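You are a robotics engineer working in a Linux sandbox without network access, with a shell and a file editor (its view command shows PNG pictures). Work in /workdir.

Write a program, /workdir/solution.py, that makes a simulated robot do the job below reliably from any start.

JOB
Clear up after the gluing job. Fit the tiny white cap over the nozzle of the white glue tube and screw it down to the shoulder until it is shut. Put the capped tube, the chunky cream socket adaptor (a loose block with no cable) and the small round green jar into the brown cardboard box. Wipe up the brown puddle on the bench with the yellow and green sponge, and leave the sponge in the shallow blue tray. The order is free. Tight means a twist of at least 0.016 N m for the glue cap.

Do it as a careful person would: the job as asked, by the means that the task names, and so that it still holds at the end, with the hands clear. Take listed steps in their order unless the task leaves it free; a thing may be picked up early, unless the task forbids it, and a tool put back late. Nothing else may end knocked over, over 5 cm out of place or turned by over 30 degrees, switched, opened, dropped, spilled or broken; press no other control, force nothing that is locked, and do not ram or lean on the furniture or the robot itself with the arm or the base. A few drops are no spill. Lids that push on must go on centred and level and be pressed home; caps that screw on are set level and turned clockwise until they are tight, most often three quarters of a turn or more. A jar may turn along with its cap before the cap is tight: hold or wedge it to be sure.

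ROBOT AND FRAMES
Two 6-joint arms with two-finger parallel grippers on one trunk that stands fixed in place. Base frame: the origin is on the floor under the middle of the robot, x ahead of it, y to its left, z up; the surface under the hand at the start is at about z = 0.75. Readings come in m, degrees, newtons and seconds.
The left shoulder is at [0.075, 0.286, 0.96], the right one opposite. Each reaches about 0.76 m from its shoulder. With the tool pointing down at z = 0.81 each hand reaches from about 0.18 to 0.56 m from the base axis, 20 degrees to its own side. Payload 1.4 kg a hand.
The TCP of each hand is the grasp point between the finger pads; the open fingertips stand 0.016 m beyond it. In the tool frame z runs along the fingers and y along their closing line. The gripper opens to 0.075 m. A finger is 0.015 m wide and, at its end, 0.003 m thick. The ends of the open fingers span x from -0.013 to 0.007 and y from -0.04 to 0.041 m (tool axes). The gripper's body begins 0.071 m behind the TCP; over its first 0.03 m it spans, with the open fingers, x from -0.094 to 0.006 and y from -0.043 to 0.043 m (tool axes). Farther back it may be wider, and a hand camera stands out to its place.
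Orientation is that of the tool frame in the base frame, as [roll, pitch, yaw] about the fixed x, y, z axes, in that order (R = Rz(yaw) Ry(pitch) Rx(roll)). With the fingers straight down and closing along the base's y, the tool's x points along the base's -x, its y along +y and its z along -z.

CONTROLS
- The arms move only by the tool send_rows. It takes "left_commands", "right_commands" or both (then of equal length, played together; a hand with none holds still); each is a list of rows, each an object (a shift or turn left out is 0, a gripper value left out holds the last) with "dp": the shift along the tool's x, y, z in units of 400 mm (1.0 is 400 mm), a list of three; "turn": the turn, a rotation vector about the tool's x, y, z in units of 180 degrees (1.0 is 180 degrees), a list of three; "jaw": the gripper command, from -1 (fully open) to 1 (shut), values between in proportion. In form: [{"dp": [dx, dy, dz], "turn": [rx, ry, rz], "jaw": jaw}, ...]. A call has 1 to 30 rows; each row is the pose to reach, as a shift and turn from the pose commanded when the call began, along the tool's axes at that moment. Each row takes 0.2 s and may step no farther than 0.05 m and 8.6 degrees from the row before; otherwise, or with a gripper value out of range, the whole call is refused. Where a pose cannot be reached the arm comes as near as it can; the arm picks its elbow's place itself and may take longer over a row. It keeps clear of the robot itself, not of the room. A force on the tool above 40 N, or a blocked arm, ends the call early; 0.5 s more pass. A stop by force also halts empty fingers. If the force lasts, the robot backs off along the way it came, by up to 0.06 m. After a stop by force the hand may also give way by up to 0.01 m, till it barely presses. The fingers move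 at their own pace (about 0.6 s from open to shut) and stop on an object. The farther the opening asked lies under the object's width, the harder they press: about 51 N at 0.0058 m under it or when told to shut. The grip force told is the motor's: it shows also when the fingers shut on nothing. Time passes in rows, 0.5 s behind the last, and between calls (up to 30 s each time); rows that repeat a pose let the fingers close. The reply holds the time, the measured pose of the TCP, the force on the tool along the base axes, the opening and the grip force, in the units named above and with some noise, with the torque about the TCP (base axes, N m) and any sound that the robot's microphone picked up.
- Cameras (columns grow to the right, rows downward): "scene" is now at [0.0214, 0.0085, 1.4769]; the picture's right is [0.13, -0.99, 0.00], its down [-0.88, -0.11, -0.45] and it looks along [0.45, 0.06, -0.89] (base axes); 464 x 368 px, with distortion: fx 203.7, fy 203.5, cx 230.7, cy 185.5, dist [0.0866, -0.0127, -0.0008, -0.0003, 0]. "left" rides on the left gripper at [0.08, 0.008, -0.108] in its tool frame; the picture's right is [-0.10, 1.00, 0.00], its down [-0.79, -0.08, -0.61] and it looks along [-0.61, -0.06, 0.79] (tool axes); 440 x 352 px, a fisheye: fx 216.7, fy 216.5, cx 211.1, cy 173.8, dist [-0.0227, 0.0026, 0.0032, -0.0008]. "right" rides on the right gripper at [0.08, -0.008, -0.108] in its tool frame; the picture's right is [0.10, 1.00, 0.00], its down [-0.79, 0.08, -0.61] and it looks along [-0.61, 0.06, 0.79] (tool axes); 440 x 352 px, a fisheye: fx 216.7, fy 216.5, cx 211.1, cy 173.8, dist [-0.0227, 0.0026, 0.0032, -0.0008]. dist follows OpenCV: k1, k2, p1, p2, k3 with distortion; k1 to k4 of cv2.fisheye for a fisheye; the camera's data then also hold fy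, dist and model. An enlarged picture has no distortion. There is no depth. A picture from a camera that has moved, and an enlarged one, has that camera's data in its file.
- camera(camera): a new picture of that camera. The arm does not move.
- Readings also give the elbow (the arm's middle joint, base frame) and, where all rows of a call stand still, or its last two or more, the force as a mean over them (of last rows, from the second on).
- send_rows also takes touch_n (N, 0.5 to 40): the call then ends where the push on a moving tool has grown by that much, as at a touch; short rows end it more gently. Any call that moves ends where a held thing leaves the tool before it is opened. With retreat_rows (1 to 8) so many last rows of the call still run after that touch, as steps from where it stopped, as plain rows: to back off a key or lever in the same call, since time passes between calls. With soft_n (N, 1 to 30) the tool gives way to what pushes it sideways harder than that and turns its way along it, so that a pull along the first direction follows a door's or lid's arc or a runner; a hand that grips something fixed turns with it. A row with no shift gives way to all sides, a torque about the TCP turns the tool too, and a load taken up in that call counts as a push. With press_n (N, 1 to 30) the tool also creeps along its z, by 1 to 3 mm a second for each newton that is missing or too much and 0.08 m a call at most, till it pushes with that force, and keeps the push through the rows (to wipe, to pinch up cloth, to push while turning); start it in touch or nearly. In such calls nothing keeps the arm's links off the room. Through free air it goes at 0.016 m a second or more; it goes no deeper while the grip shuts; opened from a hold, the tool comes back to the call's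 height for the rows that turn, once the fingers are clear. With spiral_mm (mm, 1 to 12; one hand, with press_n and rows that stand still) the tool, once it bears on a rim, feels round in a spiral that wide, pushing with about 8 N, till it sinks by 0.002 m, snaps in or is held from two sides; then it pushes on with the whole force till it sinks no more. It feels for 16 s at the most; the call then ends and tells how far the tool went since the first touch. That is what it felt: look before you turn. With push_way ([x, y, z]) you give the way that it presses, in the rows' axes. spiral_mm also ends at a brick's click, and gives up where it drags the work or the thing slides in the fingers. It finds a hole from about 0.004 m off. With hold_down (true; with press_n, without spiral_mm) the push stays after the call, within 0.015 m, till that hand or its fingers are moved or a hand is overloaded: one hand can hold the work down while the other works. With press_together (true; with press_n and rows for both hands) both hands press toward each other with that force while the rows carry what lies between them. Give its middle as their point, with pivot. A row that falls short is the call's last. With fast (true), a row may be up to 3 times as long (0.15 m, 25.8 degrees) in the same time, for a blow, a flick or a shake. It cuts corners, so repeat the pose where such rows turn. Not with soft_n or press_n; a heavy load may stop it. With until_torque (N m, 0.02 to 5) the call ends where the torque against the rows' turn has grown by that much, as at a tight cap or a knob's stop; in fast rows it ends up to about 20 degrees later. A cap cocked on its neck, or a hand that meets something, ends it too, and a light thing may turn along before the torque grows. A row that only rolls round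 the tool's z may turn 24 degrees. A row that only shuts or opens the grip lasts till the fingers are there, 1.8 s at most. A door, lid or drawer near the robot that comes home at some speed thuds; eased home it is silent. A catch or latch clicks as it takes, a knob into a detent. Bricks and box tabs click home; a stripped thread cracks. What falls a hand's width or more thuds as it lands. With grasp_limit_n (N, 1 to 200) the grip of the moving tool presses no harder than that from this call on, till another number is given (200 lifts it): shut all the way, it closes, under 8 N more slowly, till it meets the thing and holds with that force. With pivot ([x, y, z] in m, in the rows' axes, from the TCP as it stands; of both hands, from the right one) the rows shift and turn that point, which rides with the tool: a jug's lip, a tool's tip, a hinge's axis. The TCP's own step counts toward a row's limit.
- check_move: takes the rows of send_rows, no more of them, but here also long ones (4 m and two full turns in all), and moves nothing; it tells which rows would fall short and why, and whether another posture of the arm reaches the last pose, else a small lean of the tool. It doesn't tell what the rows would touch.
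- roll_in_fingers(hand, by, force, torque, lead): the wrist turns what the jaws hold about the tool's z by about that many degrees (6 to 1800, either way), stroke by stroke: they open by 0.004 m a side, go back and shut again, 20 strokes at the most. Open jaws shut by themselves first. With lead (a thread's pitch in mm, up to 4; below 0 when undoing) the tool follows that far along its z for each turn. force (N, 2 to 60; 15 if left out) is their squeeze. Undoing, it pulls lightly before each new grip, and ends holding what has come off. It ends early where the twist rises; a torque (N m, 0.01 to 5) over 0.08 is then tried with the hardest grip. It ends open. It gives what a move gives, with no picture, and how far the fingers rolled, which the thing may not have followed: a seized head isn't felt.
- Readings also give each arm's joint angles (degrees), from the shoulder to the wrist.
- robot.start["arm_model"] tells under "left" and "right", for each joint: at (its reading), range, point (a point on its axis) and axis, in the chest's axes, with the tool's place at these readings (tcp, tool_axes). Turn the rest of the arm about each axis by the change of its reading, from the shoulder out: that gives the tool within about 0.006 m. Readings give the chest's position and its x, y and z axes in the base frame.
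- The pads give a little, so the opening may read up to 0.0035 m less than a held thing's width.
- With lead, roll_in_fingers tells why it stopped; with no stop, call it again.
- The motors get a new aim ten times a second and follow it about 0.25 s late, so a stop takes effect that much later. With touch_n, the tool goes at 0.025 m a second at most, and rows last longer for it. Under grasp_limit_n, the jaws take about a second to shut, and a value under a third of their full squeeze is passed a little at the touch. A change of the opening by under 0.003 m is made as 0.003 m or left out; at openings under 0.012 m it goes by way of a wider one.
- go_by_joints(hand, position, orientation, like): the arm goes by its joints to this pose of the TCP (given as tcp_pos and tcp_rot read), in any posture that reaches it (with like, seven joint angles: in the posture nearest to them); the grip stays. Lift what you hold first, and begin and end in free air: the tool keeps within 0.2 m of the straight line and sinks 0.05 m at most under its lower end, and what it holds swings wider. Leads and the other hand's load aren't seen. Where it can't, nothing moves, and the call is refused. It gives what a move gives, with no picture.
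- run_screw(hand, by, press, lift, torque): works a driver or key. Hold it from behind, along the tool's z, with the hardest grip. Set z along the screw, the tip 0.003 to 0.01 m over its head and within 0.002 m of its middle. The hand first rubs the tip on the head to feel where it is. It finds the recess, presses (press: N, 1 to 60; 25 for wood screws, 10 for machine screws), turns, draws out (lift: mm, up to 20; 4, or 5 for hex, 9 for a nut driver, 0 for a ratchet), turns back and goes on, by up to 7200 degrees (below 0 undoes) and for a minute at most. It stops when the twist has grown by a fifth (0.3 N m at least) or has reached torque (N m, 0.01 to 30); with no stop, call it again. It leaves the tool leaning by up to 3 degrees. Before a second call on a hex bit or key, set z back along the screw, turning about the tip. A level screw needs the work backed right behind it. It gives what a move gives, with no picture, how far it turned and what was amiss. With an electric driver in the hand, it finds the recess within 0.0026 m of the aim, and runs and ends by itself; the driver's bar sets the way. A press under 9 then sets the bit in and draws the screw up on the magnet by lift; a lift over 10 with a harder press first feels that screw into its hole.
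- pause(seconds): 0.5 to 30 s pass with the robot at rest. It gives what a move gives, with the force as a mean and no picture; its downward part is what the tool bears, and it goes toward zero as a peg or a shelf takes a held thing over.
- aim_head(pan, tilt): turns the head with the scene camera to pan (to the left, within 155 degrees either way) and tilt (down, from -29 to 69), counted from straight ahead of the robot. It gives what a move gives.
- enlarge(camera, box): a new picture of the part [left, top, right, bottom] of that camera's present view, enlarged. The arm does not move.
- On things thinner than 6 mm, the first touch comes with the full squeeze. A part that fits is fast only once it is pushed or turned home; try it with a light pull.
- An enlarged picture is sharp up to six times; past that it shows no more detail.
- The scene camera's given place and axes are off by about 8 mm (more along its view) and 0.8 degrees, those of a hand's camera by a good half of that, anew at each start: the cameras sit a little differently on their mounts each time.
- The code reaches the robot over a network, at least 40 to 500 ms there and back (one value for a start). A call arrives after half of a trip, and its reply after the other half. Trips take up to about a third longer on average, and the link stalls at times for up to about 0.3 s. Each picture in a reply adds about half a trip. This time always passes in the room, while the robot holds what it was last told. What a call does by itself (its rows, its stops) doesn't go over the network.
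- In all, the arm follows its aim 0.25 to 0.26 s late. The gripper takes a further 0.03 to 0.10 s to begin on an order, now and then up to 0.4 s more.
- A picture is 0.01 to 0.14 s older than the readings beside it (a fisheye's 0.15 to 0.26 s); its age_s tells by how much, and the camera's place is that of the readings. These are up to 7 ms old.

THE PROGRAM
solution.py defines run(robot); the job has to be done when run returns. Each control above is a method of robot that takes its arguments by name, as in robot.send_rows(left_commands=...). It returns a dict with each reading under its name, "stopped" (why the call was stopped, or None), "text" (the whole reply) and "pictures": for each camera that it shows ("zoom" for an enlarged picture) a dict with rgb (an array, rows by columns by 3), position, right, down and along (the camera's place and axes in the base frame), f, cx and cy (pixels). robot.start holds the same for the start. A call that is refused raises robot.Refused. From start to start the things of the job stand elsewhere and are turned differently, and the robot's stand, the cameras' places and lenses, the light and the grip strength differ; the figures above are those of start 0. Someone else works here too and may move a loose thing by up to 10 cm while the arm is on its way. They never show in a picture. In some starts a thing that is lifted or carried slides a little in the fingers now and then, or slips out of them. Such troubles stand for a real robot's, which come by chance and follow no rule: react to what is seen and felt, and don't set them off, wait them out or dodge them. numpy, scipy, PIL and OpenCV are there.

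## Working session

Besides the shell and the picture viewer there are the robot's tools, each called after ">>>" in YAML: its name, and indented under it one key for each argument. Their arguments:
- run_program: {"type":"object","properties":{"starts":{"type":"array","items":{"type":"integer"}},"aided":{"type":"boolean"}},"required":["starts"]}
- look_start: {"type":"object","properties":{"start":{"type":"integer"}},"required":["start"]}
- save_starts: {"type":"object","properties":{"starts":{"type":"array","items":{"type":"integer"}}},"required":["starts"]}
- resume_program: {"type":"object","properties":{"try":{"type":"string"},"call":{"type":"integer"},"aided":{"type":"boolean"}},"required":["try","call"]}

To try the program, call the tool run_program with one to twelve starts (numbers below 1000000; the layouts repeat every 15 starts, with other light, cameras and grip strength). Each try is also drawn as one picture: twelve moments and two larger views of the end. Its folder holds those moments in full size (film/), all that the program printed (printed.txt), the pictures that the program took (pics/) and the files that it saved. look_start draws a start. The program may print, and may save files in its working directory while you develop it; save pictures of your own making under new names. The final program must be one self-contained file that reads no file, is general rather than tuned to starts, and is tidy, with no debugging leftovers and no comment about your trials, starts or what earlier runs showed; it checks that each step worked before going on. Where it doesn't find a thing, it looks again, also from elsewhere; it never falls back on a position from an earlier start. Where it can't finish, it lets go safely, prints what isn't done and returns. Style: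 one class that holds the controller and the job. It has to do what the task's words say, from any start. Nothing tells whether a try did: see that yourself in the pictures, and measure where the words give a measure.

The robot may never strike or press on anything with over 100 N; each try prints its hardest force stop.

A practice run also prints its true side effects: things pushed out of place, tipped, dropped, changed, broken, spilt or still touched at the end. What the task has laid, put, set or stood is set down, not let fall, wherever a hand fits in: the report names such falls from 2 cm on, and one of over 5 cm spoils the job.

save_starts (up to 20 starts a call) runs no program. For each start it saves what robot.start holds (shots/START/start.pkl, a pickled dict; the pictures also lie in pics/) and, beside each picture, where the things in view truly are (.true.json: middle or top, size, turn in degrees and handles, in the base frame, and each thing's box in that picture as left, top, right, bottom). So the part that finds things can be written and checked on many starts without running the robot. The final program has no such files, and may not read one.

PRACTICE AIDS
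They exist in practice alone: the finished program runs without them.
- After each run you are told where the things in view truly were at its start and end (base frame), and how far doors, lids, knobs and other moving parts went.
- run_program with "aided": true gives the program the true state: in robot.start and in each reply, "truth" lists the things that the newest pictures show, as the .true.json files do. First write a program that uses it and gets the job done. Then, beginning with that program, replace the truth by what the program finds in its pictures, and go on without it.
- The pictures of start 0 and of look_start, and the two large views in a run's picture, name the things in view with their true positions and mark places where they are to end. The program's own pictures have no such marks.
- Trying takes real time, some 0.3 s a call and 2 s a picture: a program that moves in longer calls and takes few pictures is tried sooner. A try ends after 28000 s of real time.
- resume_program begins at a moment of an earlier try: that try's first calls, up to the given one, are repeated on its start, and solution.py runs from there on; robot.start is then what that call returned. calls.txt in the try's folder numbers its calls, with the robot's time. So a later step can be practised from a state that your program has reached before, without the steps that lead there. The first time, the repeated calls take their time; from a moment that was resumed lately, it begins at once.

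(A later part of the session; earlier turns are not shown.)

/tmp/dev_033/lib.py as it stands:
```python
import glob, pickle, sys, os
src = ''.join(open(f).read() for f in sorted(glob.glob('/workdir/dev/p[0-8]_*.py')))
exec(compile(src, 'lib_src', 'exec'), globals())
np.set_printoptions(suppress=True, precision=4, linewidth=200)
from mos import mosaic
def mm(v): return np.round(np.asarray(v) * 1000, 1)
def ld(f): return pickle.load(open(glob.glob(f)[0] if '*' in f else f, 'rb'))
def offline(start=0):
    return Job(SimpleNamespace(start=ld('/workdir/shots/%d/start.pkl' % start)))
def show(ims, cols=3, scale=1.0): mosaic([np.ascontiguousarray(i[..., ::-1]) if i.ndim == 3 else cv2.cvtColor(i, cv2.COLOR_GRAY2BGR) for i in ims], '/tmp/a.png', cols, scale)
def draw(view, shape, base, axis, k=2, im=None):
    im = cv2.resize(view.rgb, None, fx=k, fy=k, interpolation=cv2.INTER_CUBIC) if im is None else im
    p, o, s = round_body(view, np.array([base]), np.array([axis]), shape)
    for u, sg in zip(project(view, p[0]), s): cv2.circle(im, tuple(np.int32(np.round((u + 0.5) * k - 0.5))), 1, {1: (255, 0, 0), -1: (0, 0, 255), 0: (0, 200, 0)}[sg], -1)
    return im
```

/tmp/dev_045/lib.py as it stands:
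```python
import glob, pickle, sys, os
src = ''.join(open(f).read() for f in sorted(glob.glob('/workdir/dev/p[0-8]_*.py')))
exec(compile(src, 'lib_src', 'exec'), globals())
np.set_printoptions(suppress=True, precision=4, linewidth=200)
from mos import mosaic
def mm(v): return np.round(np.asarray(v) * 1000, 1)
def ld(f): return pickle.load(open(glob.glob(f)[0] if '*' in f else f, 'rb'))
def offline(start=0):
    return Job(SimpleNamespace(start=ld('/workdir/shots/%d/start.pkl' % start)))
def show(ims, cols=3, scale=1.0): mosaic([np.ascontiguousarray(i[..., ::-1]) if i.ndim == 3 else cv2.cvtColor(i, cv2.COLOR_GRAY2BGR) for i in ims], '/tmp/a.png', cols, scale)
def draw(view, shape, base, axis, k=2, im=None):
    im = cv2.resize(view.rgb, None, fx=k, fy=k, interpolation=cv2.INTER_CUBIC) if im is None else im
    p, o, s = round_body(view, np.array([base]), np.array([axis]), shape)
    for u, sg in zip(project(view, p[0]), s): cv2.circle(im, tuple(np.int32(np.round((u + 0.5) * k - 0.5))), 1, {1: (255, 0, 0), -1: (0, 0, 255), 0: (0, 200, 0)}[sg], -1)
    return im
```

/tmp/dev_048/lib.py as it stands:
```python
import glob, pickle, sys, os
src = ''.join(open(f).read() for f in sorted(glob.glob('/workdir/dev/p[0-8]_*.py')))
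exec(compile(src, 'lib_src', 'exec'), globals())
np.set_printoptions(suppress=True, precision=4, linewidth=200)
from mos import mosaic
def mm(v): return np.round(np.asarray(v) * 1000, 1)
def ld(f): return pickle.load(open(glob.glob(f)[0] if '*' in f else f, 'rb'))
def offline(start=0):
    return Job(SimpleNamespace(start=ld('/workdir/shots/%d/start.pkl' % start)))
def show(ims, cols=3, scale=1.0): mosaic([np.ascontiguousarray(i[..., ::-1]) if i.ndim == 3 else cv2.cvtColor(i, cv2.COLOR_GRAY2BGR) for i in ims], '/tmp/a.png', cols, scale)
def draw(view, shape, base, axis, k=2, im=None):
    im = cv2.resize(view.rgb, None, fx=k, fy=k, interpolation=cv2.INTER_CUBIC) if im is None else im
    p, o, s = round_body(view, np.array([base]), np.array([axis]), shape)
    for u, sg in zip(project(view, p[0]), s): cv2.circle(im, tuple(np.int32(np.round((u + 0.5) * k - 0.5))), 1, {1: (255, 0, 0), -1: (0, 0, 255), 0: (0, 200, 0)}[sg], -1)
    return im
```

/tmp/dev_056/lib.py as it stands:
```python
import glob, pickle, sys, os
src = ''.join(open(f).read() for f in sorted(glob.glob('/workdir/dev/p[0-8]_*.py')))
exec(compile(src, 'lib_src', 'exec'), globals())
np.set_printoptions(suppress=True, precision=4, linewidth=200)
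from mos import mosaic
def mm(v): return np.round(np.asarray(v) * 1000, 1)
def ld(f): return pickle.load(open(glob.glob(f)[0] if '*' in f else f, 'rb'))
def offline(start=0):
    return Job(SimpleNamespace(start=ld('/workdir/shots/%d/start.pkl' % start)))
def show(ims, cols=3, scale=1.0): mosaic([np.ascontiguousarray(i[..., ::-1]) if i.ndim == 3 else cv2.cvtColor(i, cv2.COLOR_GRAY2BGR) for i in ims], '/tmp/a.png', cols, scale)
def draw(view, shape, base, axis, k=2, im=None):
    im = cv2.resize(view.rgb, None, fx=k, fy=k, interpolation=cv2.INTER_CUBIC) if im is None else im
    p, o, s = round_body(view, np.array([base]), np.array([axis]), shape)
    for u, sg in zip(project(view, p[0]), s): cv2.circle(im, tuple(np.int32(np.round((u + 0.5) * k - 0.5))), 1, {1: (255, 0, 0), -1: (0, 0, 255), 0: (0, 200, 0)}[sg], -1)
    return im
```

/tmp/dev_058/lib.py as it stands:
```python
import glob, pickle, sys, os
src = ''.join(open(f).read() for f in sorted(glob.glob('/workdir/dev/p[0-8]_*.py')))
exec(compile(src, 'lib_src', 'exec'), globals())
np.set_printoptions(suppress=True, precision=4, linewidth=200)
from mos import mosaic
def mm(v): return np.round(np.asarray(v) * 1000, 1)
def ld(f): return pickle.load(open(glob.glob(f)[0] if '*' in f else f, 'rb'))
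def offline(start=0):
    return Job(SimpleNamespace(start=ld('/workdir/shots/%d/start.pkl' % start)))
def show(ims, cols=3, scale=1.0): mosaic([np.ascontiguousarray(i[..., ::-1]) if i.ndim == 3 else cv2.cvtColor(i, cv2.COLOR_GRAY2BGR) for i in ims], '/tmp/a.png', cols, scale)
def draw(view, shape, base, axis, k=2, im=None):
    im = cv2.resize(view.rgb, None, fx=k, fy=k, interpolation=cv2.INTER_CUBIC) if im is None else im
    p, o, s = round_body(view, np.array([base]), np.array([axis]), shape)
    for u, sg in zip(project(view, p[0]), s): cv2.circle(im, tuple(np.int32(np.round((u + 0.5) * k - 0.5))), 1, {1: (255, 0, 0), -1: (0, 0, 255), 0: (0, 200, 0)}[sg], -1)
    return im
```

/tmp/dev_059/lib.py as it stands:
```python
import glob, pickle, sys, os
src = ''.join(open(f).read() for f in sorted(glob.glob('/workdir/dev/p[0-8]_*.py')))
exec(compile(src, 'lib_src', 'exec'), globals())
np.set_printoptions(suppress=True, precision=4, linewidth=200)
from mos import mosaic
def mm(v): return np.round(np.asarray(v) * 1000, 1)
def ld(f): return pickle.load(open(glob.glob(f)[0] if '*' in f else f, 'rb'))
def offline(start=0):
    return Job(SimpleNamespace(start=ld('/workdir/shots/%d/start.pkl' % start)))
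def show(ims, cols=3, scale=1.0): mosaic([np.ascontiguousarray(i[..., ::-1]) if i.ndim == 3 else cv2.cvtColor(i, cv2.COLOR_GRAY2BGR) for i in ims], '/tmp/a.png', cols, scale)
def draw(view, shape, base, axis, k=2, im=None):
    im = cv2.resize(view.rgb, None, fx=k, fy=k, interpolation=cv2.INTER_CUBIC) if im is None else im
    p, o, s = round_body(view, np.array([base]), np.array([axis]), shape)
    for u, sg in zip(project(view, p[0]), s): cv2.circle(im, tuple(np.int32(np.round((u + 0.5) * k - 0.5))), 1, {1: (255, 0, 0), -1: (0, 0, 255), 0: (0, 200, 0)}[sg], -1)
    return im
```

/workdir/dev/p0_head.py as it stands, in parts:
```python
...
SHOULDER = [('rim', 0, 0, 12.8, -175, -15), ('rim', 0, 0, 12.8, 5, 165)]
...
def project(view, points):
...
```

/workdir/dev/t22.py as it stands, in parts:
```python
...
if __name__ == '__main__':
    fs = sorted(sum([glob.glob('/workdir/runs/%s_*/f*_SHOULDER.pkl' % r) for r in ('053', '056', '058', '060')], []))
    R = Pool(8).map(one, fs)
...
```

>>> run_program:
  starts: [86,73,79,52]
  aided: true

```text
start 86: the program ran to its end; ended at 852 s after 589 calls; force stops 0; side effects: sponge was laid on the spill, not wiped over it; picture: runs/065_start86/film.png
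truly, at the start (base frame, m): screen glue tube middle [0.45, -0.059, 0.796], turned 89.0 degrees; box for repaired phones middle [0.386, 0.237, 0.78], turned -121.0 degrees; cream socket adaptor middle [0.45, -0.064, 0.769], turned 90.0 degrees; flux jar middle [0.47, 0.07, 0.762], turned 90.0 degrees; sponge middle [0.289, -0.311, 0.766]; parts tray top [0.429, -0.399, 0.751], turned 58.0 degrees; green flux lid middle [0.47, 0.07, 0.771], turned 90.0 degrees; hot air station plug middle [0.56, 0.2, 0.783], turned 90.0 degrees; hot air station flex middle [0.563, -0.032, 0.757]; grey phone battery middle [0.595, 0.05, 0.753], turned 172.0 degrees; parts tray middle [0.429, -0.399, 0.759], turned 60.0 degrees; charging hub plug middle [0.56, 0.297, 0.783], turned 90.0 degrees; yellow screwdriver middle [0.563, -0.178, 0.756], turned 87.0 degrees; hot air heat knob middle [0.519, -0.402, 0.808], turned to -0.0 degrees (shut -120.0, open 120.0)
truly, at the end (base frame, m): screen glue tube middle [0.306, 0.063, 0.758], turned 89.0 degrees; box for repaired phones middle [0.386, 0.237, 0.78], turned -121.0 degrees; cream socket adaptor middle [0.452, -0.064, 0.769], turned 91.0 degrees; flux jar middle [0.471, 0.068, 0.762], turned 90.0 degrees; sponge middle [0.289, -0.311, 0.766]; parts tray top [0.429, -0.399, 0.751], turned 58.0 degrees; green flux lid middle [0.471, 0.068, 0.771], turned 90.0 degrees; hot air station plug middle [0.56, 0.2, 0.783], turned 90.0 degrees; charging hub plug middle [0.56, 0.297, 0.783], turned 90.0 degrees; grey phone battery middle [0.595, 0.05, 0.753], turned 172.0 degrees; hot air station flex middle [0.563, -0.032, 0.757]; black phone charger middle [0.56, 0.394, 0.792], turned 90.0 degrees; blue phone battery middle [0.655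, 0.025, 0.753], turned -160.0 degrees; soldering station plug middle [0.56, 0.491, 0.783], turned 90.0 degrees; yellow screwdriver middle [0.563, -0.178, 0.756], turned 87.0 degrees; iron heat knob middle [0.557, 0.684, 0.78], turned to 0.0 degrees (shut -120.0, open 120.0)
truly, parts that move: hot air heat knob turns from -120 (shut) to 120 (open) degrees: -0 at the start, -0 to -0 on the way, -0 at the end; hot air switch turns from 12 (shut) to -12 (open) degrees: 12 at the start, 12 to 12 on the way, 12 at the end; soldering station switch turns from 12 (shut) to -12 (open) degrees: 12 at the start, 12 to 12 on the way, 12 at the end; iron heat knob turns from -120 (shut) to 120 (open) degrees: 0 at the start, 0 to 0 on the way, 0 at the end
Setback: the tube or its cap is not seen where it should be
Setback: the right hand stopped: stopped in row 12 (right hand): the held thing left the tool; the commanded pose is now the measured one
Setback: something is in the way at the fallen cap
Setback: the fallen cap is not where it was
Setback: the fallen cap is not where it was
Setback: the fallen cap is not where it was
Setback: something is in the way at the fallen cap
Setback: the fallen cap is not where it was

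start 73: the program ran to its end; ended at 778 s after 425 calls; force stops 0; side effects: sponge was laid on the spill, not wiped over it; picture: runs/065_start73/film.png
truly, at the start (base frame, m): screen glue tube middle [0.45, -0.058, 0.796], turned 89.0 degrees; box for repaired phones middle [0.372, 0.37, 0.78], turned -16.0 degrees; cream socket adaptor middle [0.45, -0.064, 0.769], turned 90.0 degrees; flux jar middle [0.47, 0.07, 0.762], turned 90.0 degrees; sponge middle [0.386, -0.241, 0.766]; parts tray top [0.419, -0.391, 0.751], turned -45.0 degrees; green flux lid middle [0.47, 0.07, 0.771], turned 90.0 degrees; parts tray middle [0.419, -0.391, 0.759], turned -43.0 degrees; yellow screwdriver middle [0.563, -0.178, 0.756], turned 87.0 degrees; hot air heat knob middle [0.519, -0.402, 0.808], turned to -0.0 degrees (shut -120.0, open 120.0); hot air station plug middle [0.56, 0.2, 0.783], turned 90.0 degrees; hot air station flex middle [0.563, -0.032, 0.757]; red screwdriver middle [0.586, -0.188, 0.756], turned 98.0 degrees; grey phone battery middle [0.595, 0.05, 0.753], turned 172.0 degrees; hot air switch middle [0.524, -0.445, 0.807], turned to 12.0 degrees (shut 12.0, open -12.0); charging hub plug middle [0.56, 0.297, 0.783], turned 90.0 degrees
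truly, at the end (base frame, m): screen glue tube middle [0.378, 0.004, 0.758], turned 60.0 degrees; box for repaired phones middle [0.382, 0.408, 0.78], turned -16.0 degrees; cream socket adaptor middle [0.449, -0.064, 0.769], turned 90.0 degrees; flux jar middle [0.47, 0.07, 0.762], turned 90.0 degrees; sponge middle [0.386, -0.241, 0.766]; parts tray top [0.419, -0.391, 0.751], turned -45.0 degrees; glue cap middle [0.347, -0.051, 0.766], turned -9.0 degrees; parts tray middle [0.419, -0.391, 0.759], turned -43.0 degrees; yellow screwdriver middle [0.563, -0.178, 0.756], turned 87.0 degrees; hot air heat knob middle [0.519, -0.402, 0.808], turned to -0.0 degrees (shut -120.0, open 120.0); red screwdriver middle [0.586, -0.188, 0.756], turned 98.0 degrees; hot air switch middle [0.524, -0.445, 0.807], turned to 12.0 degrees (shut 12.0, open -12.0); hot air station flex middle [0.563, -0.032, 0.757]; green flux lid middle [0.47, 0.07, 0.771], turned 90.0 degrees; hot air station middle [0.595, -0.416, 0.817], turned -90.0 degrees; hot air handpiece middle [0.634, -0.338, 0.795], turned -180.0 degrees
truly, parts that move: hot air heat knob turns from -120 (shut) to 120 (open) degrees: -0 at the start, -0 to -0 on the way, -0 at the end; hot air switch turns from 12 (shut) to -12 (open) degrees: 12 at the start, 12 to 12 on the way, 12 at the end; soldering station switch turns from 12 (shut) to -12 (open) degrees: 12 at the start, 12 to 12 on the way, 12 at the end
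Setback: the tube or its cap is not seen where it should be
Setback: the tube or its cap is not seen where it should be
Setback: the right hand stopped: stopped in row 14 (right hand): the held thing left the tool; the commanded pose is now the measured one
Setback: the fallen cap is not where it was
Setback: the fallen cap is not where it was
Setback: the fingers have missed the fallen cap
Setback: the fallen cap is not where it was
Setback: the fallen cap is not where it was

start 79: the program ran to its end; ended at 647 s after 524 calls; force stops 0; side effects: glue is still touched; sponge was laid on the spill, not wiped over it; picture: runs/065_start79/film.png
truly, at the start (base frame, m): screen glue tube middle [0.5, -0.108, 0.796], turned 89.0 degrees; box for repaired phones middle [0.427, 0.25, 0.78], turned -78.0 degrees; cream socket adaptor middle [0.5, -0.114, 0.769], turned 90.0 degrees; flux jar middle [0.52, 0.02, 0.762], turned 90.0 degrees; sponge middle [0.41, -0.3, 0.766]; parts tray top [0.409, -0.42, 0.751], turned 15.0 degrees; parts tray middle [0.409, -0.42, 0.759], turned 17.0 degrees; green flux lid middle [0.52, 0.02, 0.771], turned 90.0 degrees; hot air heat knob middle [0.569, -0.452, 0.808], turned to -0.0 degrees (shut -120.0, open 120.0); yellow screwdriver middle [0.613, -0.228, 0.756], turned 87.0 degrees; red screwdriver middle [0.636, -0.238, 0.756], turned 98.0 degrees; hot air station plug middle [0.61, 0.15, 0.783], turned 90.0 degrees; hot air station flex middle [0.613, -0.082, 0.757]; hot air station middle [0.645, -0.466, 0.817], turned -90.0 degrees
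truly, at the end (base frame, m): screen glue tube middle [0.344, -0.109, 0.827], turned 124.0 degrees; box for repaired phones middle [0.427, 0.25, 0.78], turned -78.0 degrees; cream socket adaptor middle [0.503, -0.113, 0.769], turned 91.0 degrees; flux jar middle [0.52, 0.02, 0.762], turned 90.0 degrees; sponge middle [0.41, -0.3, 0.766]; parts tray top [0.409, -0.42, 0.751], turned 15.0 degrees; glue cap middle [0.348, -0.117, 0.888], turned 79.0 degrees; green flux lid middle [0.52, 0.02, 0.771], turned 90.0 degrees; hot air station flex middle [0.613, -0.082, 0.757]; yellow screwdriver middle [0.613, -0.228, 0.756], turned 87.0 degrees; parts tray middle [0.409, -0.42, 0.759], turned 17.0 degrees; grey phone battery middle [0.645, 0.0, 0.753], turned 172.0 degrees; red screwdriver middle [0.636, -0.238, 0.756], turned 98.0 degrees; hot air station plug middle [0.61, 0.15, 0.783], turned 90.0 degrees; blue phone battery middle [0.705, -0.025, 0.753], turned -160.0 degrees; hot air heat knob middle [0.569, -0.452, 0.808], turned to -0.0 degrees (shut -120.0, open 120.0)
truly, parts that move: hot air heat knob turns from -120 (shut) to 120 (open) degrees: -0 at the start, -0 to -0 on the way, -0 at the end; hot air switch turns from 12 (shut) to -12 (open) degrees: 12 at the start, 12 to 12 on the way, 12 at the end

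start 52: the program ran to its end; ended at 727 s after 342 calls; force stops 0; side effects: sponge was laid on the spill, not wiped over it; picture: runs/065_start52/film.png
truly, at the start (base frame, m): screen glue tube middle [0.5, -0.058, 0.796], turned 89.0 degrees; box for repaired phones middle [0.402, 0.26, 0.78], turned 54.0 degrees; cream socket adaptor middle [0.5, -0.064, 0.769], turned 90.0 degrees; flux jar middle [0.52, 0.07, 0.762], turned 90.0 degrees; sponge middle [0.381, -0.374, 0.766]; parts tray top [0.512, -0.261, 0.751], turned 88.0 degrees; parts tray middle [0.512, -0.261, 0.759], turned 90.0 degrees; green flux lid middle [0.52, 0.07, 0.771], turned 90.0 degrees; hot air heat knob middle [0.569, -0.402, 0.808], turned to -0.0 degrees (shut -120.0, open 120.0); yellow screwdriver middle [0.613, -0.178, 0.756], turned 87.0 degrees; red screwdriver middle [0.636, -0.188, 0.756], turned 98.0 degrees; hot air station middle [0.645, -0.416, 0.817], turned -90.0 degrees; hot air station plug middle [0.61, 0.2, 0.783], turned 90.0 degrees; hot air station flex middle [0.613, -0.032, 0.757]; hot air handpiece middle [0.684, -0.338, 0.795], turned -180.0 degrees
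truly, at the end (base frame, m): screen glue tube middle [0.376, -0.013, 0.758], turned 122.0 degrees; box for repaired phones middle [0.402, 0.26, 0.78], turned 54.0 degrees; cream socket adaptor middle [0.501, -0.063, 0.769], turned 90.0 degrees; flux jar middle [0.52, 0.07, 0.762], turned 90.0 degrees; sponge middle [0.381, -0.374, 0.766]; parts tray top [0.512, -0.261, 0.751], turned 88.0 degrees; glue cap middle [0.41, -0.066, 0.766], turned -135.0 degrees; green flux lid middle [0.52, 0.07, 0.771], turned 90.0 degrees; hot air station flex middle [0.613, -0.032, 0.757]; parts tray middle [0.512, -0.261, 0.759], turned 90.0 degrees; grey phone battery middle [0.645, 0.05, 0.753], turned 172.0 degrees; yellow screwdriver middle [0.613, -0.178, 0.756], turned 87.0 degrees; hot air station plug middle [0.61, 0.2, 0.783], turned 90.0 degrees; red screwdriver middle [0.636, -0.188, 0.756], turned 98.0 degrees; blue phone battery middle [0.705, 0.025, 0.753], turned -160.0 degrees; charging hub plug middle [0.61, 0.297, 0.783], turned 90.0 degrees
truly, parts that move: hot air heat knob turns from -120 (shut) to 120 (open) degrees: -0 at the start, -0 to -0 on the way, -0 at the end; hot air switch turns from 12 (shut) to -12 (open) degrees: 12 at the start, 12 to 12 on the way, 12 at the end
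Setback: the tube or its cap is not seen where it should be
Setback: the right hand stopped: stopped in row 10 (right hand): the held thing left the tool; the commanded pose is now the measured one
Setback: the fallen cap is not where it was
Setback: the fallen cap is not where it was
Setback: the fallen cap is not where it was
Setback: the fallen cap is not where it was
Setback: the fallen cap is not where it was
Setback: the fallen cap is not where it was
```

```bash
cd /workdir/runs; for s in 86 73 79 52; do echo == $s; grep -h "TRIAL\|STAGE [56]\|CAUGHT\|STROKE\|SETBACK\|SURVEY\|SEEK" 065_start$s/log.txt | sed -E 's/.*(STAGE [0-9] h [-0-9.]+ lat \[[^]]*\]).*(link \[[^]]*\]) (cap [-0-9,]+ y[-0-9]+ t[0-9]+ tube.*) lag.*/  \1 \3/; s/.*\|(SHOULDER q[0-9.]+).*(CAUGHT.*)/  \1 \2/; s/ link .*nozzle \[[^]]*\]//' | cut -c1-210 | head -44; done
```

```text
== 86
SURVEY #9 23s tub 451,-78^ 270 q0.77 jar 472,55 1 q0.89 box 391,223 58 q0.81 spo 288,-326 100 q0.94 tra 428,-417 60 q0.82 ada 451,-78 270 q0.00 cap 450,-185 0 q0.80 wet 6950 packed []
SURVEY #26 20s tub 443,-77^ 270 q0.75 jar 464,54 13 q0.87 box 384,219 58 q0.79 spo 283,-319 100 q0.95 tra 421,-409 60 q0.82 ada 443,-77 270 q0.00 cap 442,-181 0 q0.85 wet 7774 packed []
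SURVEY #57 21s tub 359,-21 240 q0.78 ada 446,-80 270 q0.52 jar 464,54 53 q0.87 box 384,219 58 q0.79 spo 283,-319 100 q0.95 tra 421,-409 60 q0.82 cap 442,-181 0 q0.87 wet 7821 packed []
TRIAL -0.0015 [-0. -0.  0.]
  STAGE 5 h 0.0 lat [-0.2  0.4  0. ] cap 389,-82,906 y129 t6 tube 384,-77,842 y130 t6
  STAGE 6 h 0.4 lat [-0.1  0.   0. ] cap 389,-83,907 y129 t5 tube 384,-77,842 y130 t6
  STROKE False 90 w 6.8 37.8 0.07 cap 387,-84,905 y39 t6 tube 382,-80,842 y129 t5
  CAUGHT True 1.1 [-1.  -0.3 -0.1] cap 387,-84,905 y39 t6 tube 382,-80,842 y129 t5
  STROKE False -100 w 6.8 37.3 0.07 cap 388,-83,905 y139 t3 tube 383,-79,841 y130 t6
TRIAL 0.0 [ 1.  -0.2  0. ]
  STAGE 5 h 0.8 lat [ 1.3 -0.4 -0.1] cap 389,-84,909 y129 t6 tube 383,-79,841 y130 t6
  STAGE 6 h 0.6 lat [ 0.9 -0.2 -0.1] cap 389,-84,909 y129 t6 tube 383,-79,841 y130 t6
  STROKE False 90 w 6.8 37.5 0.07 cap 383,-88,909 y39 t8 tube 383,-79,841 y130 t6
  CAUGHT False 4.0 [3.8 1.2 0.2] cap 383,-88,909 y39 t8 tube 383,-79,841 y130 t6
  STROKE False -100 w 6.8 37.3 0.07 cap 390,-81,910 y138 t6 tube 383,-79,841 y130 t6
TRIAL 0.001 [-0.  0.  0.]
  STAGE 5 h 1.0 lat [0.1 0.3 0. ] cap 389,-84,908 y128 t5 tube 383,-79,841 y130 t6
  STAGE 6 h 1.2 lat [ 0.5 -0.3 -0.1] cap 389,-85,909 y128 t5 tube 383,-79,841 y130 t6
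  STROKE False 90 w 6.6 37.0 0.07 cap 381,-88,908 y38 t7 tube 383,-79,841 y130 t6
  CAUGHT False 4.4 [4.4 0.1 0.1] cap 382,-88,908 y38 t7 tube 383,-79,841 y130 t6
  STROKE False -100 w 6.6 36.7 0.07 cap 390,-83,908 y138 t5 tube 383,-79,841 y130 t6
TRIAL 0.002 [-0.1 -1.5  0. ]
  STAGE 5 h 2.0 lat [-0.4 -1.3 -0.1] cap 388,-85,908 y128 t3 tube 383,-78,840 y130 t6
  STAGE 6 h 0.1 lat [-0.2 -0.7 -0. ] cap 388,-85,906 y127 t3 tube 383,-78,840 y130 t7
  STROKE False 90 w 6.4 36.3 0.07 cap 384,-87,906 y38 t6 tube 383,-79,840 y130 t6
  CAUGHT False 3.8 [ 3.7 -0.7 -0.1] cap 384,-88,906 y38 t6 tube 383,-79,840 y130 t6
  STROKE True -85 w 6.2 34.8 0.07 cap 389,-84,903 y105 t6 tube 383,-78,840 y130 t7
TRIAL 0.004 [-0.6  1.4  0. ]
  STAGE 5 h 2.7 lat [-1.1  0.9  0.2] cap 387,-83,909 y113 t5 tube 383,-78,841 y130 t7
  STAGE 6 h -2.3 lat [0.3 0.3 0. ] cap 387,-82,903 y113 t5 tube 383,-78,839 y130 t5
  STROKE False 90 w 6.0 17.1 0.07 cap 386,-84,903 y24 t5 tube 382,-79,840 y129 t5
  CAUGHT True 2.4 [-2.4  0.2 -0. ] cap 386,-84,903 y24 t5 tube 382,-79,840 y129 t5
  STROKE False -99 w 6.0 15.6 0.07 cap 388,-81,902 y122 t4 tube 383,-77,838 y130 t5
TRIAL 0.002 [-0.  0.  0.]
  STAGE 5 h 1.2 lat [0.1 0.4 0. ] cap 387,-81,903 y113 t5 tube 382,-77,837 y130 t6
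  STAGE 6 h -1.7 lat [ 0.3 -0.  -0. ] cap 387,-81,901 y113 t5 tube 382,-77,838 y130 t5
  STROKE False 90 w 5.8 15.1 0.07 cap 385,-84,901 y24 t6 tube 380,-79,839 y129 t5
SETBACK #436 ['attempt', 'close_tube', 'seat_cap', 'cap_has_caught', 'cap_has_caught', 'fit_held'] the tube or its cap is not seen where it should be
SURVEY #460 12s tub 303,42 269 q0.81 ada 446,-80 270 q0.52 jar 464,54 53 q0.87 box 384,219 58 q0.78 spo 283,-319 100 q0.95 tra 421,-409 60 q0.82 wet 7824 packed []
SEEK cap True
SETBACK #476 ['attempt', 'close_tube', 'stand_cap_up', 'within_reach', 'pick', 'pick'] something is in the way at the fallen cap
SURVEY #485 13s tub 303,42 269 q0.82 ada 446,-80 270 q0.52 jar 464,53 58 q0.87 box 384,219 58 q0.78 spo 283,-319 100 q0.95 tra 421,-409 60 q0.82 wet 7824 packed []
SEEK cap True
SETBACK #501 ['attempt', 'close_tube', 'stand_cap_up', 'within_reach', 'pick', 'pick', 'sight', 'sight'] the fallen cap is not where it was
== 73
SURVEY #9 23s tub 462,-60^ 270 q0.79 jar 482,75 -3 q0.89 box 380,377 165 q0.66 spo 399,-240 -4 q0.93 tra 436,-392 138 q0.82 ada 462,-60 270 q0.00 cap 464,-167 0 q0.88 wet 6261 packed []
SURVEY #28 27s tub 454,-60^ 271 q0.79 jar 474,74 61 q0.88 box 374,371 165 q0.65 spo 393,-236 176 q0.95 tra 429,-385 138 q0.82 ada 454,-60 271 q0.00 cap 457,-165 0 q0.87 wet 6811 packed []
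SURVEY #61 22s tub 379,-3 240 q0.79 ada 455,-62 270 q0.54 jar 474,74 -29 q0.88 box 374,371 165 q0.65 spo 393,-236 177 q0.95 tra 429,-385 138 q0.82 cap 457,-165 0 q0.87 wet 6818 packed []
TRIAL -0.0015 [ 0. -0.  0.]
  STAGE 5 h 1.3 lat [ 0.3 -0.4 -0. ] cap 378,-100,901 y131 t7 tube 375,-92,834 y128 t7
  STAGE 6 h 0.3 lat [-0.1 -0.3 -0. ] cap 378,-100,900 y131 t7 tube 375,-91,833 y128 t7
  STROKE False 90 w 7.3 36.0 0.07 cap 380,-104,904 y41 t13 tube 375,-91,833 y128 t7
SETBACK #147 ['attempt', 'close_tube', 'seat_cap', 'cap_has_caught', 'cap_has_caught', 'fit_held'] the tube or its cap is not seen where it should be
SURVEY #177 12s tub 337,61 240 q0.77 ada 455,-62 270 q0.54 jar 474,74 61 q0.88 box 374,371 165 q0.65 spo 393,-236 -4 q0.95 tra 429,-385 138 q0.82 cap 457,-160 0 q0.83 wet 6823 packed []
TRIAL final
  STAGE 5 h 1.0 lat [ 0.4 -0.4 -0.1] cap 378,-98,900 y144 t7 tube 375,-90,834 y129 t6
  STROKE False 90 w 7.3 17.7 0.07 cap 379,-100,898 y58 t9 tube 374,-91,835 y128 t8
SETBACK #258 ['attempt', 'close_tube', 'seat_cap', 'seat_cap', 'cap_has_caught', 'cap_has_caught', 'fit_held'] the tube or its cap is not seen where it should be
SURVEY #283 14s tub 380,1 240 q0.79 ada 455,-62 270 q0.54 jar 474,74 -6 q0.88 box 374,371 165 q0.65 spo 393,-236 176 q0.95 tra 429,-385 138 q0.82 wet 6825 packed []
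SEEK cap True
SETBACK #310 ['attempt', 'close_tube', 'stand_cap_up', 'within_reach', 'pick', 'pick', 'sight', 'sight'] the fallen cap is not where it was
SURVEY #319 11s tub 380,1 240 q0.78 ada 455,-62 270 q0.55 jar 474,74 64 q0.88 box 390,408 165 q0.64 spo 393,-236 177 q0.94 tra 429,-385 138 q0.82 wet 6827 packed []
SEEK cap True
SETBACK #336 ['attempt', 'close_tube', 'stand_cap_up', 'pick', 'pick', 'sight', 'sight'] the fallen cap is not where it was
SURVEY #345 12s tub 380,1 240 q0.79 ada 455,-62 270 q0.55 jar 474,74 51 q0.88 box 390,408 165 q0.64 spo 393,-236 -4 q0.95 tra 429,-385 138 q0.82 wet 6827 packed []
SEEK cap True
SETBACK #373 ['attempt', 'close_tube', 'stand_cap_up', 'pick', 'pick'] the fingers have missed the fallen cap
SURVEY #383 13s tub 380,2 240 q0.79 ada 455,-62 270 q0.55 jar 474,74 58 q0.88 box 390,408 165 q0.65 spo 393,-236 177 q0.94 tra 429,-385 138 q0.82 wet 6829 packed []
SEEK cap True
SETBACK #399 ['attempt', 'close_tube', 'stand_cap_up', 'pick', 'pick', 'sight', 'sight'] the fallen cap is not where it was
SURVEY #408 12s tub 380,1 240 q0.79 ada 455,-62 270 q0.55 jar 474,74 1 q0.88 box 390,408 165 q0.64 spo 393,-236 -4 q0.95 tra 429,-385 138 q0.82 wet 6831 packed []
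SEEK cap True
SETBACK #425 ['attempt', 'close_tube', 'stand_cap_up', 'pick', 'pick', 'sight', 'sight'] the fallen cap is not where it was
== 79
SURVEY #9 23s tub 507,-111^ 270 q0.77 jar 528,22 -10 q0.87 box 437,251 102 q0.84 spo 418,-294 90 q0.95 tra 418,-413 17 q0.75 ada 507,-111 270 q0.00 cap 507,-215 0 q0.84 wet 5847 packed []
SURVEY #26 24s tub 509,-111^ 270 q0.77 jar 531,22 -5 q0.87 box 439,252 102 q0.85 spo 420,-295 90 q0.95 tra 420,-415 17 q0.75 ada 509,-111 270 q0.00 cap 510,-216 0 q0.90 wet 6092 packed []
SURVEY #57 25s tub 420,-40 61 q0.70 ada 514,-113 271 q0.50 jar 531,22 74 q0.87 box 439,252 102 q0.84 spo 420,-295 90 q0.95 tra 420,-415 17 q0.75 cap 510,-216 0 q0.90 wet 6126 packed []
TRIAL -0.0015 [-0.  0.  0.]
  STAGE 5 h 0.5 lat [ 0.3 -0.  -0. ] cap 353,-120,900 y85 t13 tube 347,-113,835 y124 t6
  STAGE 6 h 1.1 lat [-0.6  0.8  0.1] cap 352,-119,901 y85 t13 tube 347,-113,835 y124 t6
  STROKE False 90 w 8.2 24.6 0.07 cap 351,-121,901 y-4 t4 tube 347,-113,835 y124 t7
  CAUGHT False 3.5 [ 1.9 -2.9 -0.5] cap 351,-121,901 y-4 t4 tube 347,-113,836 y124 t7
  STROKE False -100 w 8.2 24.8 0.07 cap 353,-121,903 y94 t12 tube 347,-112,835 y125 t8
TRIAL 0.0 [-0. -1.  0.]
  STAGE 5 h 2.1 lat [-0.  -0.3 -0. ] cap 354,-122,900 y83 t14 tube 347,-111,833 y125 t8
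  STAGE 6 h 0.4 lat [-0.1 -0.8 -0.1] cap 353,-122,898 y83 t14 tube 347,-111,833 y124 t8
  STROKE False 90 w 7.8 24.3 0.07 cap 353,-122,898 y-6 t7 tube 346,-111,833 y124 t10
  CAUGHT False 3.1 [ 1.5 -2.7 -0.4] cap 353,-122,898 y-6 t7 tube 346,-111,833 y124 t10
  STROKE False -100 w 7.8 24.2 0.07 cap 354,-122,899 y92 t14 tube 346,-111,833 y124 t10
TRIAL 0.001 [-0. -0.  0.]
  STAGE 5 h 0.0 lat [-0.1 -0.1 -0. ] cap 356,-122,896 y81 t15 tube 346,-111,833 y125 t12
  STAGE 6 h -1.3 lat [-0.   0.1  0. ] cap 355,-122,896 y81 t15 tube 346,-111,833 y125 t12
  STROKE False 90 w 7.8 23.6 0.07 cap 353,-119,896 y-8 t8 tube 347,-112,833 y124 t9
  CAUGHT True 1.0 [ 0.8 -0.6 -0.1] cap 353,-119,896 y-8 t8 tube 347,-112,833 y124 t8
  STROKE False -100 w 7.8 23.4 0.07 cap 354,-120,899 y89 t14 tube 346,-111,833 y124 t11
TRIAL 0.002 [-1.3  0.7  0. ]
  STAGE 5 h 1.6 lat [-2.1  1.2  0.4] cap 351,-121,899 y77 t11 tube 346,-111,833 y124 t11
  STAGE 6 h -2.0 lat [0.5 0.3 0. ] cap 353,-121,896 y77 t9 tube 347,-111,833 y124 t9
  STROKE False 90 w 7.4 23.1 0.07 cap 352,-119,897 y-12 t6 tube 347,-112,834 y124 t7
  CAUGHT True 0.8 [ 0.2 -0.7 -0.2] cap 352,-119,897 y-12 t7 tube 347,-112,834 y124 t7
  STROKE False -100 w 7.4 23.6 0.07 cap 352,-120,898 y87 t9 tube 347,-112,833 y124 t7
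TRIAL 0.004 [-1.5 -0.2  0. ]
  STAGE 5 h 1.2 lat [-1.4 -0.2  0.1] cap 350,-120,899 y76 t8 tube 347,-111,833 y124 t8
  STAGE 6 h -2.2 lat [-0.2  0.3  0. ] cap 350,-120,895 y76 t8 tube 347,-111,832 y124 t8
  STROKE False 90 w 7.4 23.0 0.07 cap 350,-119,895 y-13 t7 tube 347,-111,832 y124 t7
  CAUGHT True 0.8 [-0.7 -0.2 -0.1] cap 350,-119,895 y-13 t7 tube 347,-111,832 y124 t7
  STROKE False -100 w 7.4 22.5 0.07 cap 351,-120,898 y86 t7 tube 347,-111,832 y124 t8
TRIAL 0.002 [0. 0. 0.]
  STAGE 5 h 0.8 lat [-0.1 -0.3 -0. ] cap 350,-120,897 y76 t8 tube 346,-112,832 y124 t8
  STAGE 6 h -1.1 lat [-0.1 -0.4 -0. ] cap 350,-120,895 y76 t7 tube 346,-111,832 y124 t8
  STROKE False 89 w 7.4 22.1 0.07 cap 350,-120,896 y-13 t8 tube 347,-112,833 y124 t7
  CAUGHT True 1.1 [-1.1 -0.2 -0.1] cap 350,-121,896 y-13 t8 tube 347,-112,833 y124 t8
  STROKE False -100 w 7.4 22.1 0.07 cap 350,-119,900 y86 t7 tube 347,-112,832 y124 t8
TRIAL final
  STAGE 5 h 0.3 lat [ 0.1 -0.3 -0. ] cap 350,-121,898 y75 t9 tube 347,-112,834 y124 t7
  STROKE False 90 w 7.0 20.8 0.07 cap 351,-122,897 y-13 t10 tube 347,-112,834 y124 t9
  CAUGHT True 1.5 [-1.3 -0.7 -0.1] cap 351,-122,897 y-13 t10 tube 347,-112,834 y124 t9
  STROKE False 70 w 9.7 23.1 0.07 cap 350,-121,895 y-83 t9 tube 346,-112,833 y124 t8
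== 52
SURVEY #9 24s tub 493,-65^ 270 q0.75 jar 516,64 -4 q0.86 box 404,251 54 q0.78 spo 375,-363 38 q0.92 tra 504,-256 89 q0.81 ada 493,-65 270 q0.00 cap 493,-167 0 q0.74 wet 6551 packed []
SURVEY #26 28s tub 502,-66^ 270 q0.76 jar 525,66 -10 q0.88 box 411,255 53 q0.81 spo 382,-370 37 q0.94 tra 514,-261 89 q0.83 ada 502,-66 270 q0.00 cap 502,-170 0 q0.83 wet 7132 packed []
SURVEY #57 19s tub 400,39 298 q0.72 ada 505,-68 270 q0.49 jar 525,66 -18 q0.88 box 411,255 53 q0.81 spo 382,-370 37 q0.94 tra 514,-261 89 q0.83 cap 502,-170 0 q0.84 wet 7135 packed []
TRIAL -0.0015 [-0. -0.  0.]
  STAGE 5 h 1.9 lat [-0.1 -0.6 -0.1] cap 354,-197,907 y46 t7 tube 351,-189,840 y120 t6
  STAGE 6 h 0.6 lat [ 0.3 -0.2 -0. ] cap 354,-197,906 y46 t7 tube 351,-189,840 y120 t6
  STROKE False 90 w 7.4 22.0 0.07 cap 355,-197,904 y-46 t8 tube 351,-189,841 y120 t8
  CAUGHT True 1.2 [-1.2 -0.1 -0.1] cap 355,-198,904 y-46 t8 tube 351,-189,841 y120 t8
  STROKE False -100 w 7.1 20.6 0.07 cap 355,-197,908 y50 t6 tube 351,-190,842 y120 t8
TRIAL 0.0 [ 0.6 -0.8  0. ]
  STAGE 5 h -1.1 lat [ 0.2 -0.3 -0. ] cap 355,-198,907 y40 t8 tube 351,-190,844 y120 t8
  STAGE 6 h -1.2 lat [ 0.3 -0.3 -0. ] cap 356,-199,908 y40 t7 tube 351,-190,845 y120 t8
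  STROKE False 90 w 6.9 19.6 0.07 cap 357,-201,907 y-49 t10 tube 351,-190,845 y120 t10
SETBACK #201 ['attempt', 'close_tube', 'seat_cap', 'cap_has_caught', 'cap_has_caught', 'fit_held'] the tube or its cap is not seen where it should be
SURVEY #225 13s tub 384,-20 301 q0.68 ada 505,-68 269 q0.49 jar 525,66 2 q0.88 box 411,255 53 q0.81 spo 382,-370 37 q0.93 tra 513,-261 89 q0.83 wet 7135 packed []
SEEK cap True
SETBACK #237 ['attempt', 'close_tube', 'stand_cap_up', 'pick', 'pick', 'sight', 'sight'] the fallen cap is not where it was
SURVEY #246 16s tub 384,-20 301 q0.68 ada 505,-68 270 q0.49 jar 525,66 3 q0.88 box 411,255 53 q0.81 spo 382,-370 37 q0.94 tra 514,-261 89 q0.83 wet 7136 packed []
SEEK cap True
SETBACK #258 ['attempt', 'close_tube', 'stand_cap_up', 'pick', 'pick', 'sight', 'sight'] the fallen cap is not where it was
SURVEY #267 14s tub 385,-20 301 q0.68 ada 505,-68 270 q0.49 jar 525,66 13 q0.88 box 411,255 53 q0.81 spo 382,-370 37 q0.94 tra 514,-261 89 q0.83 wet 7139 packed []
SEEK cap True
SETBACK #279 ['attempt', 'close_tube', 'stand_cap_up', 'pick', 'pick', 'sight', 'sight'] the fallen cap is not where it was
SURVEY #288 13s tub 385,-20 301 q0.68 ada 505,-68 270 q0.49 jar 525,66 -7 q0.88 box 411,255 53 q0.81 spo 382,-370 37 q0.93 tra 514,-261 89 q0.83 wet 7140 packed []
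SEEK cap True
SETBACK #300 ['attempt', 'close_tube', 'stand_cap_up', 'pick', 'pick', 'sight', 'sight'] the fallen cap is not where it was
SURVEY #309 13s tub 385,-20 301 q0.68 ada 505,-68 270 q0.48 jar 525,66 10 q0.88 box 411,255 53 q0.81 spo 382,-370 37 q0.93 tra 513,-261 89 q0.83 wet 7140 packed []
SEEK cap True
SETBACK #321 ['attempt', 'close_tube', 'stand_cap_up', 'pick', 'pick', 'sight', 'sight'] the fallen cap is not where it was
SURVEY #330 13s tub 385,-20 301 q0.68 ada 505,-68 269 q0.49 jar 525,66 23 q0.88 box 411,255 53 q0.81 spo 382,-370 38 q0.93 tra 514,-261 89 q0.83 wet 7140 packed []
SEEK cap True
SETBACK #342 ['attempt', 'close_tube', 'stand_cap_up', 'pick', 'pick', 'sight', 'sight'] the fallen cap is not where it was
```

```bash
cd /workdir/dev; cat > t24.py <<'EOF'
from lib import *
ims = []
for s in (86, 73, 79, 52):
    d = '/workdir/runs/065_start%d/' % s
    for f in sorted(glob.glob(d + 'f*_SHOULDER.pkl')):
        r = ld(f)
        if r['args'][3] == 0.003:
            im = cv2.resize(draw(r['view'], SHOULDER, *r['out'][:2], k=1), (260, 260), interpolation=cv2.INTER_AREA)
            u = project(r['view'], r['args'][1]) * 260 / 440
            cv2.circle(im, tuple(np.int32(u)), 2, (255, 0, 0), -1)
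            cv2.putText(im, '%d %s q%.2f d%.1f' % (s, f[-16:-13], r['out'][2], 1000 * np.linalg.norm(r['out'][0] - r['args'][1])), (3, 14), 0, 0.5, (255, 0, 0), 1); ims.append(im)
show(ims, 6)
EOF
python3 t24.py; grep -h "PICK\|truth\|SEEK" /workdir/runs/065_start86/log.txt | tail -12 | cut -c1-200; grep -A3 "SEEK cap True" /workdir/runs/065_start{86,73,52}/log.txt | grep -v PICK | cut -c1-150 | head -12
```

```text
SEEK cap True
PICK left fallen cap cost 6.7 z [ 0.14  0.   -0.99] x [-0.99  0.   -0.14] [-3.7  0.  16.8]
SEEK cap True
PICK left fallen cap cost 5.0 z [-0.28  0.   -0.96] x [ 0.96 -0.   -0.28] [-0.7 -0.  17.3]
SEEK cap True
PICK left fallen cap cost 7.9 z [ 0.14  0.   -0.99] x [-0.99  0.   -0.14] [-3.7  7.  16.8]
SEEK cap True
PICK left fallen cap cost 9.0 z [ 0.14  0.   -0.99] x [-0.99  0.   -0.14] [-3.7  7.  16.8]
SEEK cap True
PICK left fallen cap cost 6.2 z [ 0.14  0.   -0.99] x [-0.99  0.   -0.14] [-3.7  0.  16.8]
SEEK cap True
PICK right fallen cap cost 20.1 z [ 0.28 -0.   -0.96] x [ 0.96 -0.    0.28] [-7.3  7.  16.5]
/workdir/runs/065_start86/log.txt:SEEK cap True
/workdir/runs/065_start86/log.txt-#468 567s send l 23 at [470.6  84.  856.2] F [-1.0, 0.8, 0.3] w 0.0448 0.1  
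/workdir/runs/065_start86/log.txt-#469 568s send l 1 at [469.8  84.4 836.2] F [-8.8, 2.7, 0.6] w 0.0288 0.0  
--
/workdir/runs/065_start86/log.txt:SEEK cap True
/workdir/runs/065_start86/log.txt-#497 634s send l 23 at [465.  104.1 857.3] F [-1.8, 1.3, 0.5] w 0.0288 0.1  
/workdir/runs/065_start86/log.txt-#498 634s send l 1 at [469.5 104.4 840.6] F [5.5, -2.6, -0.1] w 0.0288 0.1  
--
/workdir/runs/065_start86/log.txt:SEEK cap True
/workdir/runs/065_start86/log.txt-#518 686s send l 24 at [461.9  84.6 857.8] F [0.4, 0.1, 0.1] w 0.0288 0.0  
/workdir/runs/065_start86/log.txt-#519 687s send l 1 at [461.5  85.2 836.5] F [-8.8, 3.6, -0.8] w 0.0288 0.0  
--
```

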